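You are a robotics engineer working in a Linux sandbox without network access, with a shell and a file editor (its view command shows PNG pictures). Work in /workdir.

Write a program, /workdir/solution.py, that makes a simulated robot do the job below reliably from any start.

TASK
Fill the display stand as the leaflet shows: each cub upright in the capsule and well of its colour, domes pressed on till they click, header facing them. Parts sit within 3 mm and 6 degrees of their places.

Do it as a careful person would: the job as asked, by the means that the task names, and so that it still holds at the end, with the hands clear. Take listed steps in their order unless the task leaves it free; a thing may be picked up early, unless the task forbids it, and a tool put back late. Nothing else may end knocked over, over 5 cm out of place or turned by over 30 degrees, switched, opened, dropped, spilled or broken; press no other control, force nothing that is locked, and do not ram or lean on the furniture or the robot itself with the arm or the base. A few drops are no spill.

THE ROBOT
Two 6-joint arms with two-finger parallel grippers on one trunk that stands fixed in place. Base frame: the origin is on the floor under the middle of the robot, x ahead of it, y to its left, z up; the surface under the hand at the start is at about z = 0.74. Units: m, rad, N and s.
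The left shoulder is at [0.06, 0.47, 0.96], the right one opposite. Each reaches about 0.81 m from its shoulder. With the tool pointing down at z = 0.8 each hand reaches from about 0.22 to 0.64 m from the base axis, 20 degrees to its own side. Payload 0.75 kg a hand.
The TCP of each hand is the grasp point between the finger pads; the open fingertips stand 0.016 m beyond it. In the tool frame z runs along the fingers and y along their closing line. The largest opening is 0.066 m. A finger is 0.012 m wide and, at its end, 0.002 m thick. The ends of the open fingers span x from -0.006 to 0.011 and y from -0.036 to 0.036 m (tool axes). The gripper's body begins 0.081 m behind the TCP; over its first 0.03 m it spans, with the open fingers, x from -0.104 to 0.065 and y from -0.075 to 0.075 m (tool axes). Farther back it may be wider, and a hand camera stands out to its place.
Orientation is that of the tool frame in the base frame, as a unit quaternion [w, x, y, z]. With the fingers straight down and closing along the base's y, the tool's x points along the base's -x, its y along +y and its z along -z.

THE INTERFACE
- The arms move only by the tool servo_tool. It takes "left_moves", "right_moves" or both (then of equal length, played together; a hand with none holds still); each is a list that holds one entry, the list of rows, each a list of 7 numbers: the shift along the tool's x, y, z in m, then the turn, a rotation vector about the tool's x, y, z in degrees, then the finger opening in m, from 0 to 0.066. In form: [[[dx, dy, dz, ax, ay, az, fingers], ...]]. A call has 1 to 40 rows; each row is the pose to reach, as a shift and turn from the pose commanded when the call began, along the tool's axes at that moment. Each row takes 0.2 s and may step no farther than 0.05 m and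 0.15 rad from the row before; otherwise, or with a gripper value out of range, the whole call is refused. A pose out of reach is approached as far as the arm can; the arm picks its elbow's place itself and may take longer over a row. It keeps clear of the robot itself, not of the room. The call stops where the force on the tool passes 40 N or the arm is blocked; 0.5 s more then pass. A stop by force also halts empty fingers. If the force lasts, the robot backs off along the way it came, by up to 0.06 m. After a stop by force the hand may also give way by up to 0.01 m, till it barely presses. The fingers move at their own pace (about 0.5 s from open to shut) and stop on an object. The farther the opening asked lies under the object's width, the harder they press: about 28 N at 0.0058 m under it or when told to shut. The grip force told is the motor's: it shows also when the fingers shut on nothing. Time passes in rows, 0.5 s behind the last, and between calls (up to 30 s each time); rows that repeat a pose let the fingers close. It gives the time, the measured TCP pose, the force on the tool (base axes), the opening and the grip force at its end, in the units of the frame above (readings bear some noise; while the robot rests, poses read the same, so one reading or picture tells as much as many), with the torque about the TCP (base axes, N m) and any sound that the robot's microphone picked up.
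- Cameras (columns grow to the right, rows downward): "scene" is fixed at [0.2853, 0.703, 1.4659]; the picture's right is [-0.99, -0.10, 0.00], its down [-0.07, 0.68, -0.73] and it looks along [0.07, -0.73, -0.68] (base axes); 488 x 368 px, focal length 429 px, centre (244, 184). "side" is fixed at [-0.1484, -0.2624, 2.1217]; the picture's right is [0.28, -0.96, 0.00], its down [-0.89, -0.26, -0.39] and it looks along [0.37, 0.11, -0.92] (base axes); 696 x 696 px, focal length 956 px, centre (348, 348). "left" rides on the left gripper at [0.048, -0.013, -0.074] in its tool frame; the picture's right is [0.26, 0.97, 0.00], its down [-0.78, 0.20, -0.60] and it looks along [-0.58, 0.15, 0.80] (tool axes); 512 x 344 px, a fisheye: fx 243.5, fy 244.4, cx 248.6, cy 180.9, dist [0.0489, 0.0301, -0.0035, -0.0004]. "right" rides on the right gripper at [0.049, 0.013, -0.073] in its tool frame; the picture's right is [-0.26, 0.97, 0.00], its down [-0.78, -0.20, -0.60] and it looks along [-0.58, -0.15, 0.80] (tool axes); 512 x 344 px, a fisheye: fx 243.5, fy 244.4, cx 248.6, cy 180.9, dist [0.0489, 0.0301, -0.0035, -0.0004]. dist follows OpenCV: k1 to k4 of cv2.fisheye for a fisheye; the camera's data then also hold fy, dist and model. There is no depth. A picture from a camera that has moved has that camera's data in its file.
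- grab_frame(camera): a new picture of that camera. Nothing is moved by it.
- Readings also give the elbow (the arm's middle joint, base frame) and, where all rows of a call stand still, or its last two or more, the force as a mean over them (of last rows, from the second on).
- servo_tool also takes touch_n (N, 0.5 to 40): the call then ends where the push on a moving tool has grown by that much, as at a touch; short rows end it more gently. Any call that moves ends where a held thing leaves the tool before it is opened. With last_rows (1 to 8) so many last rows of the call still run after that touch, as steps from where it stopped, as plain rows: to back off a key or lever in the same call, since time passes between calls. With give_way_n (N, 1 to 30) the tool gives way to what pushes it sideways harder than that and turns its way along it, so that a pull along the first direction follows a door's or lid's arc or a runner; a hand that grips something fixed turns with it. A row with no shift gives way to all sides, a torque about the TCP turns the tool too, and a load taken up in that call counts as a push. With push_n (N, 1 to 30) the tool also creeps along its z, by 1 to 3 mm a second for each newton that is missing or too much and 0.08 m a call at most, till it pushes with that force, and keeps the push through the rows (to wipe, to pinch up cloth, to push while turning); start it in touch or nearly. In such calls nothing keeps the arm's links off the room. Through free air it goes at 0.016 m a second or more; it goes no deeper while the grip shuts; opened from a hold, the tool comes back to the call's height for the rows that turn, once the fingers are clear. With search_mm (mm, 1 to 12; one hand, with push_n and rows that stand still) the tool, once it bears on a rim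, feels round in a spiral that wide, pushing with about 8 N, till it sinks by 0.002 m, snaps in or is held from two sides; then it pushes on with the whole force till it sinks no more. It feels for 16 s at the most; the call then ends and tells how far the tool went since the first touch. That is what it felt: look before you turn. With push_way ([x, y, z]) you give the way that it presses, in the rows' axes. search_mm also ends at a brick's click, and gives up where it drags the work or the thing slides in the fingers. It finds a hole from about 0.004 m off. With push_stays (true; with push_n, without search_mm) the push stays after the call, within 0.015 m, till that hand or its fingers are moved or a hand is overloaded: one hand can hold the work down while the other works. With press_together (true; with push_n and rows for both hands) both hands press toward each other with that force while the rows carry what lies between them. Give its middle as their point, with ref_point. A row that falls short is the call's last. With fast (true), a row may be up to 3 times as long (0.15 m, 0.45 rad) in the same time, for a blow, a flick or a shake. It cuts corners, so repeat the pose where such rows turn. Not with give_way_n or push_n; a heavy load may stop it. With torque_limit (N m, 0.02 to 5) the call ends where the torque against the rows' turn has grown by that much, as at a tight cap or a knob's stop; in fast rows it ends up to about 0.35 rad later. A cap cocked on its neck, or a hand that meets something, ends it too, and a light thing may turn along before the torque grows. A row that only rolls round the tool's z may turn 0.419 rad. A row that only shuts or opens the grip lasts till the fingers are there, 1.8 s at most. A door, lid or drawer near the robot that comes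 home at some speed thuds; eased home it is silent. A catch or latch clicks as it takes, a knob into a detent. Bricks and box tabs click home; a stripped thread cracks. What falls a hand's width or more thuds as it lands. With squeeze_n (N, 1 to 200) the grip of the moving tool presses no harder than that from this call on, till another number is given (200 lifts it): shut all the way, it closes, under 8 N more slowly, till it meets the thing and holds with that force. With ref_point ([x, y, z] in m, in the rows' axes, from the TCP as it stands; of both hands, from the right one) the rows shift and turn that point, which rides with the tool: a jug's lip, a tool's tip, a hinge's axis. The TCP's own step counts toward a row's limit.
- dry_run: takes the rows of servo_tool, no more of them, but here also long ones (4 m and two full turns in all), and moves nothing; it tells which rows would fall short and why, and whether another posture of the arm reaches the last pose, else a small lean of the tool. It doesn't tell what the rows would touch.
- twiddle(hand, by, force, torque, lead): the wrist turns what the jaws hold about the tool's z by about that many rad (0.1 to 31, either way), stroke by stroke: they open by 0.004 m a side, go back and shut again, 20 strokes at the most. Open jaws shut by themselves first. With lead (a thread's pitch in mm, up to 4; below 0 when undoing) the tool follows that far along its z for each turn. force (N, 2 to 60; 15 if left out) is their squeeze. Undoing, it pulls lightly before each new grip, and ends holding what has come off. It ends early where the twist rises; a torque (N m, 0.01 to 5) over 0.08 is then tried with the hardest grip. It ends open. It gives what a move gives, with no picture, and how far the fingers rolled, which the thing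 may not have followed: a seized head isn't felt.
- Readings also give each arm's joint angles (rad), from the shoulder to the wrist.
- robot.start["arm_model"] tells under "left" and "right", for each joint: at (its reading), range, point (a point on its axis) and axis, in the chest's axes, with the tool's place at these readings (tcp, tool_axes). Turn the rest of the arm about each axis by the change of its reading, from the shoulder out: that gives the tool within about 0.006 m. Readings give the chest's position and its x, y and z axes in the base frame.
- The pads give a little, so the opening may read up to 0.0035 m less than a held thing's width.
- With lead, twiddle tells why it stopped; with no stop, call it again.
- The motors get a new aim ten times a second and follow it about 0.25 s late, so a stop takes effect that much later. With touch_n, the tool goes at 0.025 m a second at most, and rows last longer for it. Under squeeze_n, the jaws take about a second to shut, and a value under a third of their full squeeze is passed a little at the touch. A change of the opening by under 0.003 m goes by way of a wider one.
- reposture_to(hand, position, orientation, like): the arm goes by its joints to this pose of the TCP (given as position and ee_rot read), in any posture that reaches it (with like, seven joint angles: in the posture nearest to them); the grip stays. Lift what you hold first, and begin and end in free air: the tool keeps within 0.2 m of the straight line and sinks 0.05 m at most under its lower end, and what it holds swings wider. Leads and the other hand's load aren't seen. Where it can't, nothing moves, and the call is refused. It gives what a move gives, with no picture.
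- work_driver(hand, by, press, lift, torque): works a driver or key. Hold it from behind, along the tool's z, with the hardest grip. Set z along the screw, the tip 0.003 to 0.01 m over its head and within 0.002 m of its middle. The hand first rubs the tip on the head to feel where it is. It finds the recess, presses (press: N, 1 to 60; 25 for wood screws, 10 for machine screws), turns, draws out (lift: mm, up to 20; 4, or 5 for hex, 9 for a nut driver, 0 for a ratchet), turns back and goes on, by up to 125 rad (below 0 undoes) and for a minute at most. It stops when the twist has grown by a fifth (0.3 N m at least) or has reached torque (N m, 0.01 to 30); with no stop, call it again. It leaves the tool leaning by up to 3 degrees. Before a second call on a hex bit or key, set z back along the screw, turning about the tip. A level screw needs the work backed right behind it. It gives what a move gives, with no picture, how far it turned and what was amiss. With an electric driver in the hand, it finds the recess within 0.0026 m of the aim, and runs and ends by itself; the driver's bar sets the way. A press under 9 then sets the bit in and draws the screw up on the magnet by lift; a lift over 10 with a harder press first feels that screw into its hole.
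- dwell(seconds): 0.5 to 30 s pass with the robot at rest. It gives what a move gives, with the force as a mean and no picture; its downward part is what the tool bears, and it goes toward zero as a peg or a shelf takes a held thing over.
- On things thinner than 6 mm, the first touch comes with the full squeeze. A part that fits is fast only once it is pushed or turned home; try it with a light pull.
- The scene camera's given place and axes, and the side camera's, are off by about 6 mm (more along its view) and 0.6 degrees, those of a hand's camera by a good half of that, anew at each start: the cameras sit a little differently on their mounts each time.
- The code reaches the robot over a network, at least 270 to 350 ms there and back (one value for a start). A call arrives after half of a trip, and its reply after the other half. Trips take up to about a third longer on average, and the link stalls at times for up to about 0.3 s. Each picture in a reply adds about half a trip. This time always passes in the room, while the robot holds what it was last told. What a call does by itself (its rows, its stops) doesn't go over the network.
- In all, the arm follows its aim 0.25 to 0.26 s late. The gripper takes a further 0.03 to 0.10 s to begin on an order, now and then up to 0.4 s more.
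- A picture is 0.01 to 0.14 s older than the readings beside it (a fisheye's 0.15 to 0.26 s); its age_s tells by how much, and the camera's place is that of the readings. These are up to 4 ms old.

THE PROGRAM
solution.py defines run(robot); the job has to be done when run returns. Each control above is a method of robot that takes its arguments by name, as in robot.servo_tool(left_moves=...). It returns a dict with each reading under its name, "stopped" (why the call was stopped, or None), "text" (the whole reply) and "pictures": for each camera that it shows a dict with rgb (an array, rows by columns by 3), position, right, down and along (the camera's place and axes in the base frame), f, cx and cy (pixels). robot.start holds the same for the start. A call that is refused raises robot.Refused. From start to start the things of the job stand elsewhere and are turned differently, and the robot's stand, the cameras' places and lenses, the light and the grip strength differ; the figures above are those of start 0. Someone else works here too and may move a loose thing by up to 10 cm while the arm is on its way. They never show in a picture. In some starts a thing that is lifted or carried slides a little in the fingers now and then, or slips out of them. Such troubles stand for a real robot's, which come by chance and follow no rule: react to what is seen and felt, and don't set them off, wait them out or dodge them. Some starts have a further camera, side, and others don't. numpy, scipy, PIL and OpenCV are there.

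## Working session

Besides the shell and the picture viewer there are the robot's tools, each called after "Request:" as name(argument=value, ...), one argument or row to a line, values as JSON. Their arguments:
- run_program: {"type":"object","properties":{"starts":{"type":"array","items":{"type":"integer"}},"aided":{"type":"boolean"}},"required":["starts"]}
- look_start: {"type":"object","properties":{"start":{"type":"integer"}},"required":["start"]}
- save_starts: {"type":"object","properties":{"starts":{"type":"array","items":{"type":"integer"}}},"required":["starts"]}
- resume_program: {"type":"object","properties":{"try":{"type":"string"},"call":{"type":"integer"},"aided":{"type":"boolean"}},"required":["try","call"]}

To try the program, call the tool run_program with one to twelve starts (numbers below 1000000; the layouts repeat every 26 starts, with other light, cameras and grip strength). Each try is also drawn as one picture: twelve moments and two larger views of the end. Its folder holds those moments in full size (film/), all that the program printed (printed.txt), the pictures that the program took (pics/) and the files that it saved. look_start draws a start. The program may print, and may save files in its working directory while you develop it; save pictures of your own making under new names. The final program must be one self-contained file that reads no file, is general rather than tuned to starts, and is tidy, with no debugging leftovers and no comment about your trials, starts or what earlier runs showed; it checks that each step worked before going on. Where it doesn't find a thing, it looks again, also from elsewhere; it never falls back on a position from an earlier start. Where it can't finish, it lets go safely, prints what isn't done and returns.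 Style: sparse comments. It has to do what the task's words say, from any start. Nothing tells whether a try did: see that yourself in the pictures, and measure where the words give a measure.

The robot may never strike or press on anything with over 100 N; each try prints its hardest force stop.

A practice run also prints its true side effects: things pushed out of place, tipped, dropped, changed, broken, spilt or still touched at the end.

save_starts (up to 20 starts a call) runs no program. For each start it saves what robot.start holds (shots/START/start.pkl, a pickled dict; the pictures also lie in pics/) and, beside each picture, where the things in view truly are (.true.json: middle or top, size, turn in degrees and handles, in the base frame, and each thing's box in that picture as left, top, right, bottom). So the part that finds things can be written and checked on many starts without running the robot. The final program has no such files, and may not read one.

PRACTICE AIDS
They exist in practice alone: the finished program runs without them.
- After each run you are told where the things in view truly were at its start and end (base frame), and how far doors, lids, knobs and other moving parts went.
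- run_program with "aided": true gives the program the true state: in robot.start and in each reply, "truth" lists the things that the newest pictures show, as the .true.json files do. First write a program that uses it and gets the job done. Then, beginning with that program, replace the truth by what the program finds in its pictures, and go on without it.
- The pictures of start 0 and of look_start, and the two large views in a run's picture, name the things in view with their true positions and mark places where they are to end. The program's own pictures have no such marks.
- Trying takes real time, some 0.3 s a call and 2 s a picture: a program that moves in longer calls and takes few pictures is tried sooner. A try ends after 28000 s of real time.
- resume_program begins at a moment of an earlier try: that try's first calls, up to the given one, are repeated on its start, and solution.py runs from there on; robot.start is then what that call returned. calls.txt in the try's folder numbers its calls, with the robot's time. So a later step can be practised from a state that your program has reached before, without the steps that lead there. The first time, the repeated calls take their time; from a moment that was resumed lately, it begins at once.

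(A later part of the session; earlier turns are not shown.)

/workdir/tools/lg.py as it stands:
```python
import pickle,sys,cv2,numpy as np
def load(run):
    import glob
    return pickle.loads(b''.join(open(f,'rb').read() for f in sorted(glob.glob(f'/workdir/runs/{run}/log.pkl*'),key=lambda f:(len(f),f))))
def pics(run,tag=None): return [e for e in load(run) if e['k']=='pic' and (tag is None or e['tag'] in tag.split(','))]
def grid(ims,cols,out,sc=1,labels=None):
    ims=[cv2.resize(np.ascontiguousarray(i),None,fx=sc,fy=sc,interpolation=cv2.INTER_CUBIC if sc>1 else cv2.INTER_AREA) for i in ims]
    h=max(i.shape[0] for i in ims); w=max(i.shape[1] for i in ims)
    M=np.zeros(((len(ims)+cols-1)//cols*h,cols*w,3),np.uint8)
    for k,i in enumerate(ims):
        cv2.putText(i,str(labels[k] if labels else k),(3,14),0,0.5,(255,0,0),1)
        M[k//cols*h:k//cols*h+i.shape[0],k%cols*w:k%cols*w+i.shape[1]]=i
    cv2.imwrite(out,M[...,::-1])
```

View /workdir/runs/046_start129/film.png

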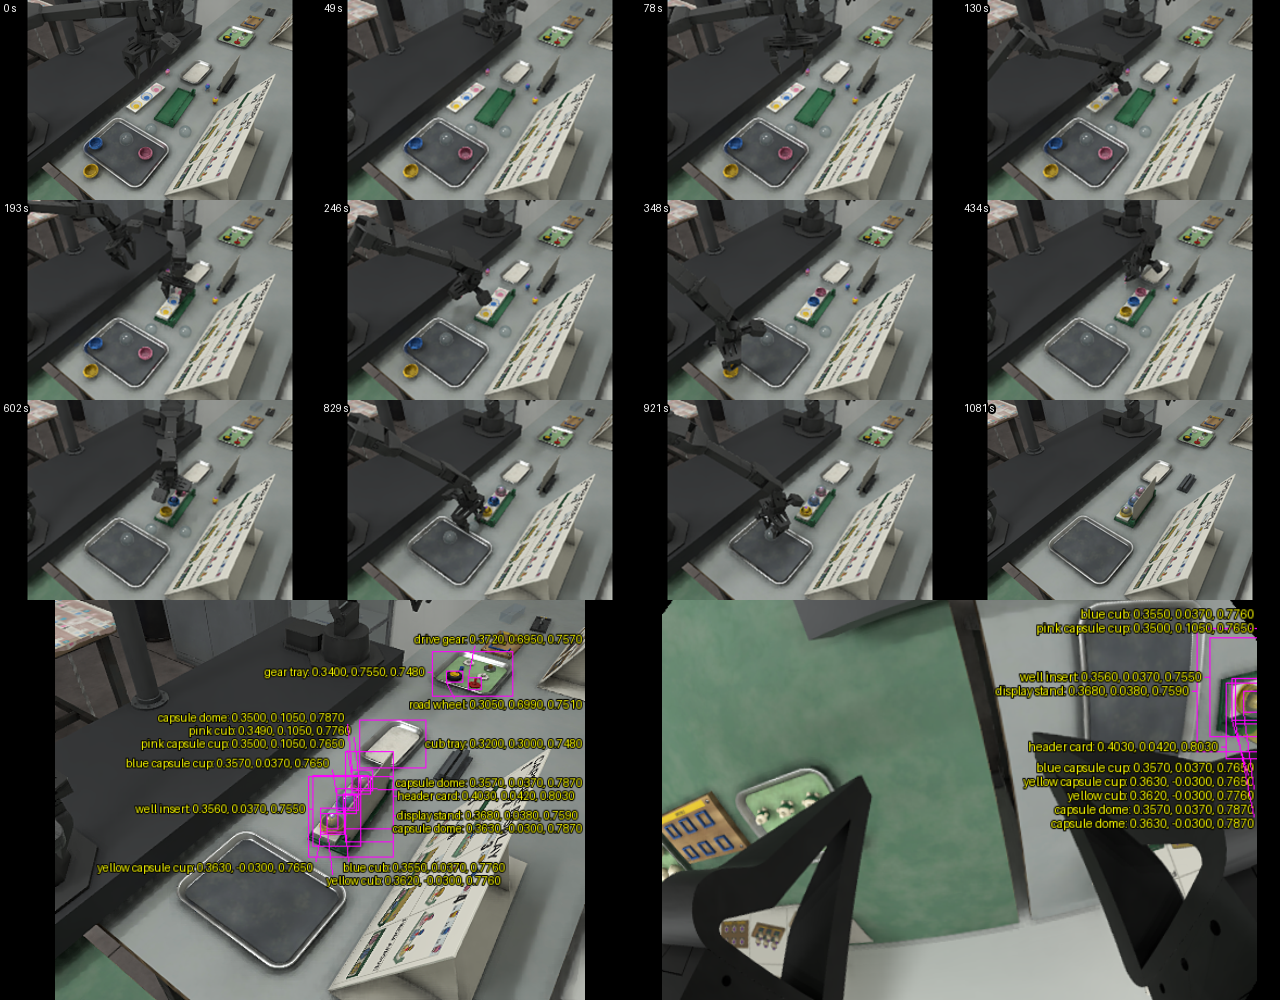

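```bash
cd /workdir && python - <<'E'
import cv2,glob,sys,numpy as np
sys.path.insert(0,'tools')
from lg import grid
fs=[sorted(glob.glob('runs/046_start%d/pics/*.png'%s))[-1] for s in range(124,134)]
grid([cv2.imread(f)[20:260,110:400,::-1].copy() for f in fs],4,'/workdir/v/a.png',1.6,[f.split('/')[1] for f in fs])
fs=[f for f in sorted(glob.glob('runs/046_start125/pics/*.png')) if 54<=int(f.split('/')[-1][:3])<=85][:8]
grid([cv2.imread(f)[...,::-1].copy() for f in fs],4,'/workdir/v/b.png',0.8,[f.split('/')[-1] for f in fs])
E
cmp solution.py solution_046.py && echo same; grep -n "open(\|pickle\|truth\|imwrite\|np.save\|np.load\|TODO\|debug" solution.py; grep -n "print(" solution.py; grep -n -i "start [0-9]\|trial\|layout [0-9]\|earlier run" solution.py; head -22 solution.py; python -m pyflakes solution.py 2>&1 | head; grep -n "#" solution.py | cut -c1-170
```

```text
same
832:    def footprint(self):
1182:                                + [tray.footprint() for tray in self.scene.trays if tray.T is not None])
1402:        inside = [room_beside(point, tray.footprint()) < 0 for tray in self.trays if tray.T is not None]
1414:                free = free & (room_beside(CELLS, other.footprint())[..., 0] > room * (not thing.kind.endswith("tray")))
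2191:                        print(f"the {thing} does not sit right")
2193:                print(trouble)
2227:            print(trouble)
2229:    print("not done: " + ", ".join(missing) if missing else "done")
"""Fills the capsule display stand: insert, cups, cubs, domes and header card, in the leaflet's order."""
import functools
import itertools

import cv2
import numpy as np
from scipy import ndimage
from scipy.linalg import block_diag
from scipy.optimize import least_squares
from scipy.spatial.distance import cdist
from scipy.spatial.transform import Rotation

DEG = np.pi / 180
UP = np.array([0.0, 0.0, 1.0])
LEVEL = np.eye(3)[:2]
TABLE = 0.74
inv, norm = np.linalg.inv, np.linalg.norm


class Trouble(Exception):
    """A step did not work."""

python3.13: No module named pyflakes
24:# ---------------------------------------------------------------- geometry
114:# ---------------------------------------------------------------- arms
119:# The joints' working limits, and how far they may be passed in need.
378:# ---------------------------------------------------------------- pictures
424:# Two convex pieces of a finger: x, distance outside the opening, z.
499:# ---------------------------------------------------------------- fitting shapes to edges
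707:# ---------------------------------------------------------------- the parts
708:# Each part's frame lies under its middle, with z up and the display's front towards -y.
719:# Head, snout, ears, arms and feet, then the body, then the flower: centre and radii.
773:# Upright blocks that enclose each kind of thing: x, y, half length, half width, rounding and top, in mm.
853:# ---------------------------------------------------------------- finding things
997:# ---------------------------------------------------------------- planning
1003:# The direction, in tool axes, in which a hand camera has the clearest view.
1013:# Where a part is pinched: height, how far the fingertips reach below that, its width, and the opening for it.
1345:# ---------------------------------------------------------------- what is where
1349:# The share of a thing's edges that fit when its pose is beyond doubt, and below which it isn't there.
1353:# How freely a part sits in the hand, in mm and degrees along the tool's axes, and the angles it may swing by.
1354:# A dome's outline says nothing of its tilt.
1358:# Heights of the seats over the insert's underside.
1469:            # The search may take one petal of the flower for another, or the cub's back for its front.
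1530:            # Over a long part, a camera looks along the stand and can't tell how far that way it lies.
1600:            # From above, a tilt towards one finger looks like a shift. A cub gripped standing has none till it slides.
1609:            # A cup's lip looks much the same from just below as from just above.
1618:# ---------------------------------------------------------------- the job
1620:# Hand poses for looking over the table, mirrored for the right arm: x, y, z, heading and lean in degrees.
1624:# The least and the most that the fingers read when they hold a part.
1626:# How far a mounted part may be measured from its place: mm sideways and in height, degrees of tilt and of turn.
1627:# A cub's turn is set right once its capsule is closed, and the dome is then judged by the cub inside.
1630:# The height over its seat at which a part is lined up, and within how many degrees of tilt and of turn.
1633:# How many mm a lowered part may be beside and above its seat when it is let go. The card need only be in its slots.
1636:# The opening with which the fingers still fit into a cup.
1638:# Squeeze in N. A round part that slips would shoot from fingers that press hard; a cub even as they open.
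1880:            # Pinched askew, the card swings square to the fingers and would push its holder along.
```

View /workdir/v/a.png

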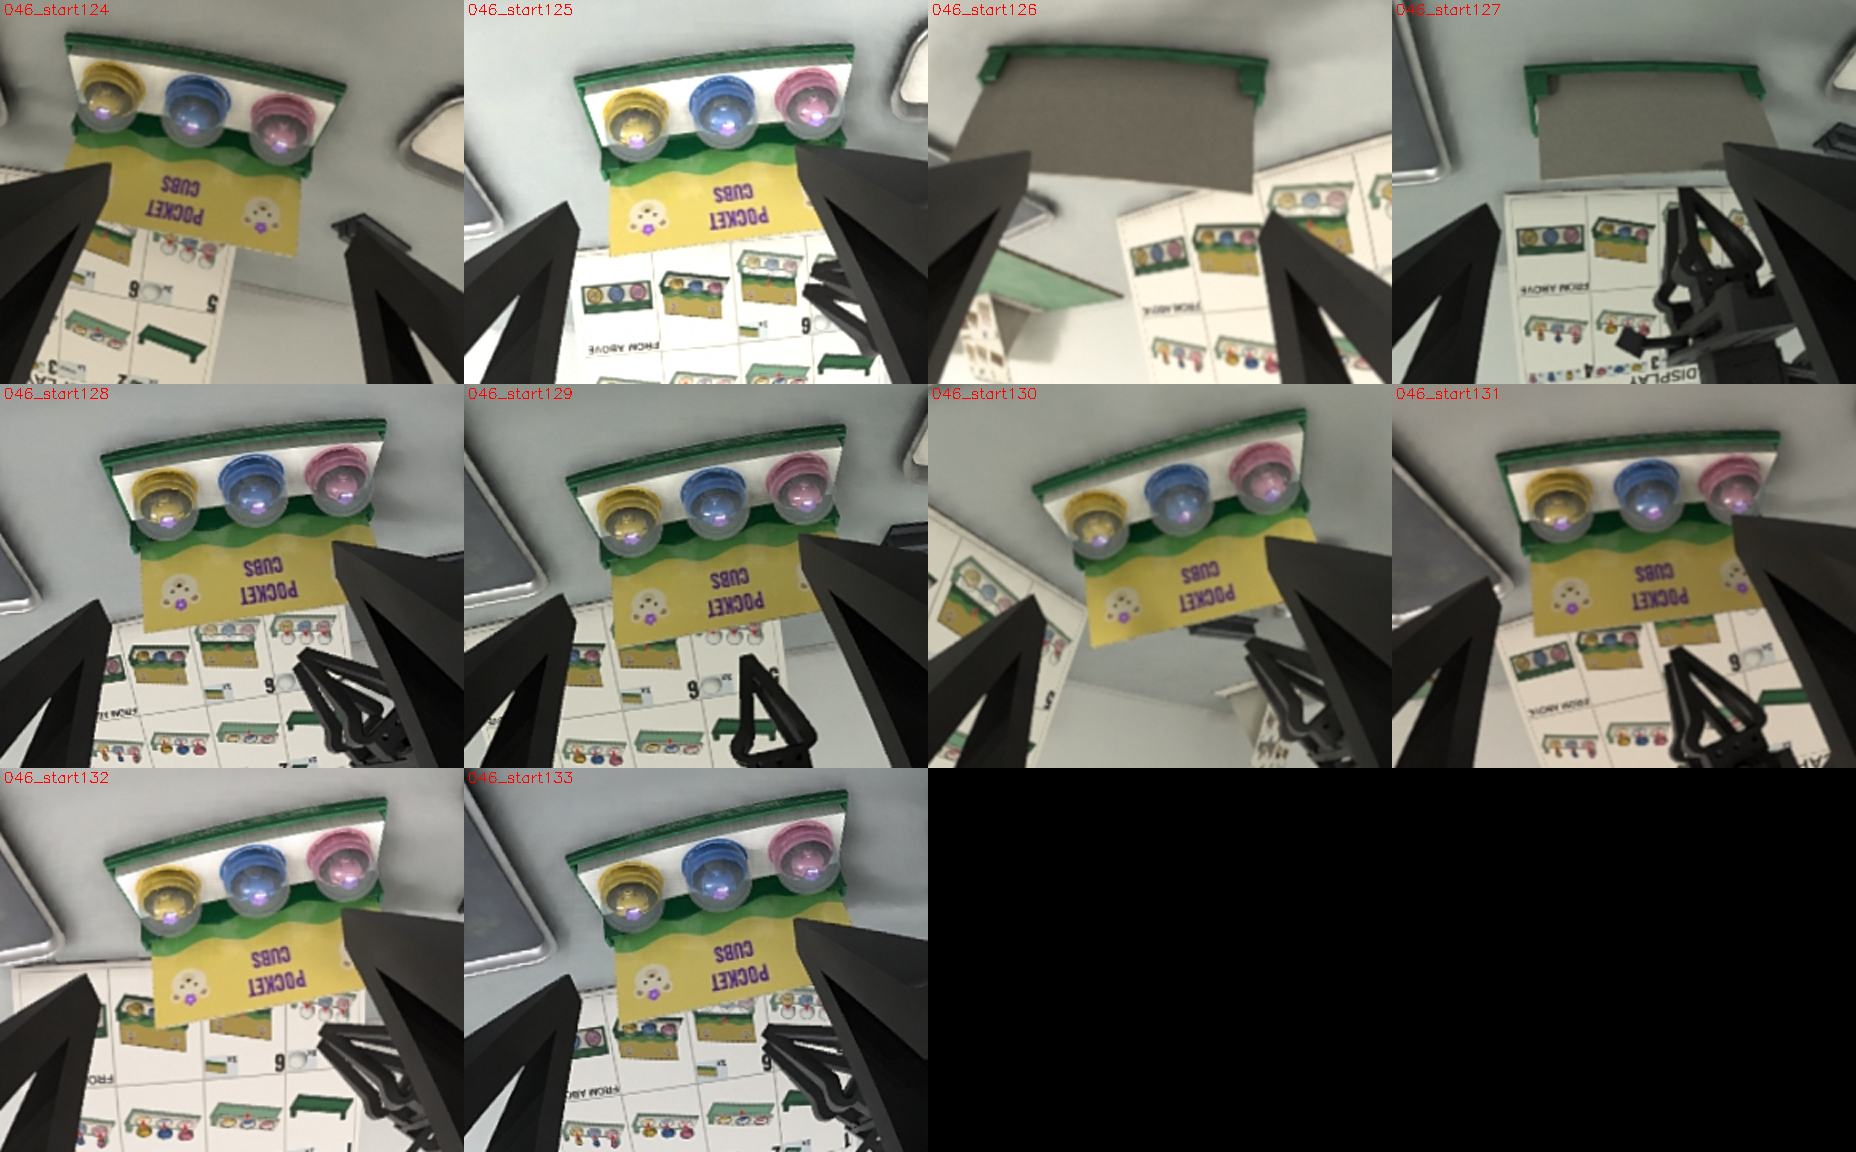

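View /workdir/v/b.png

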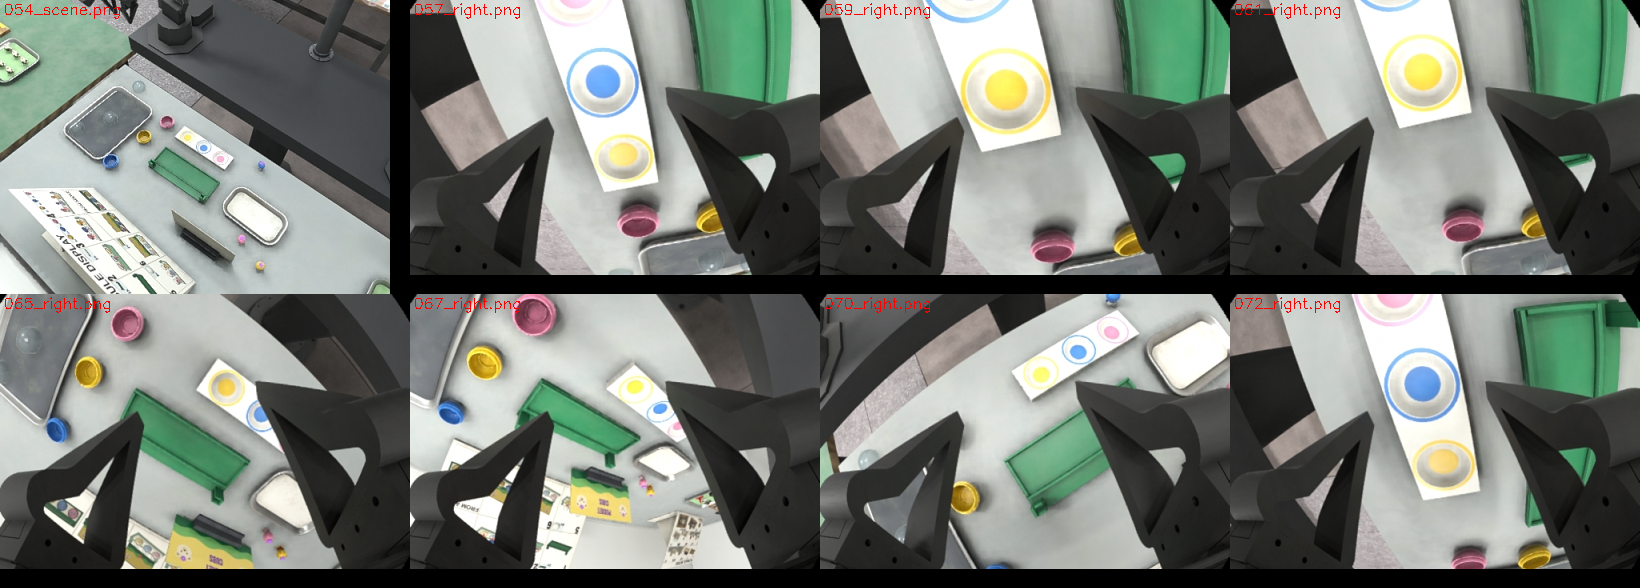

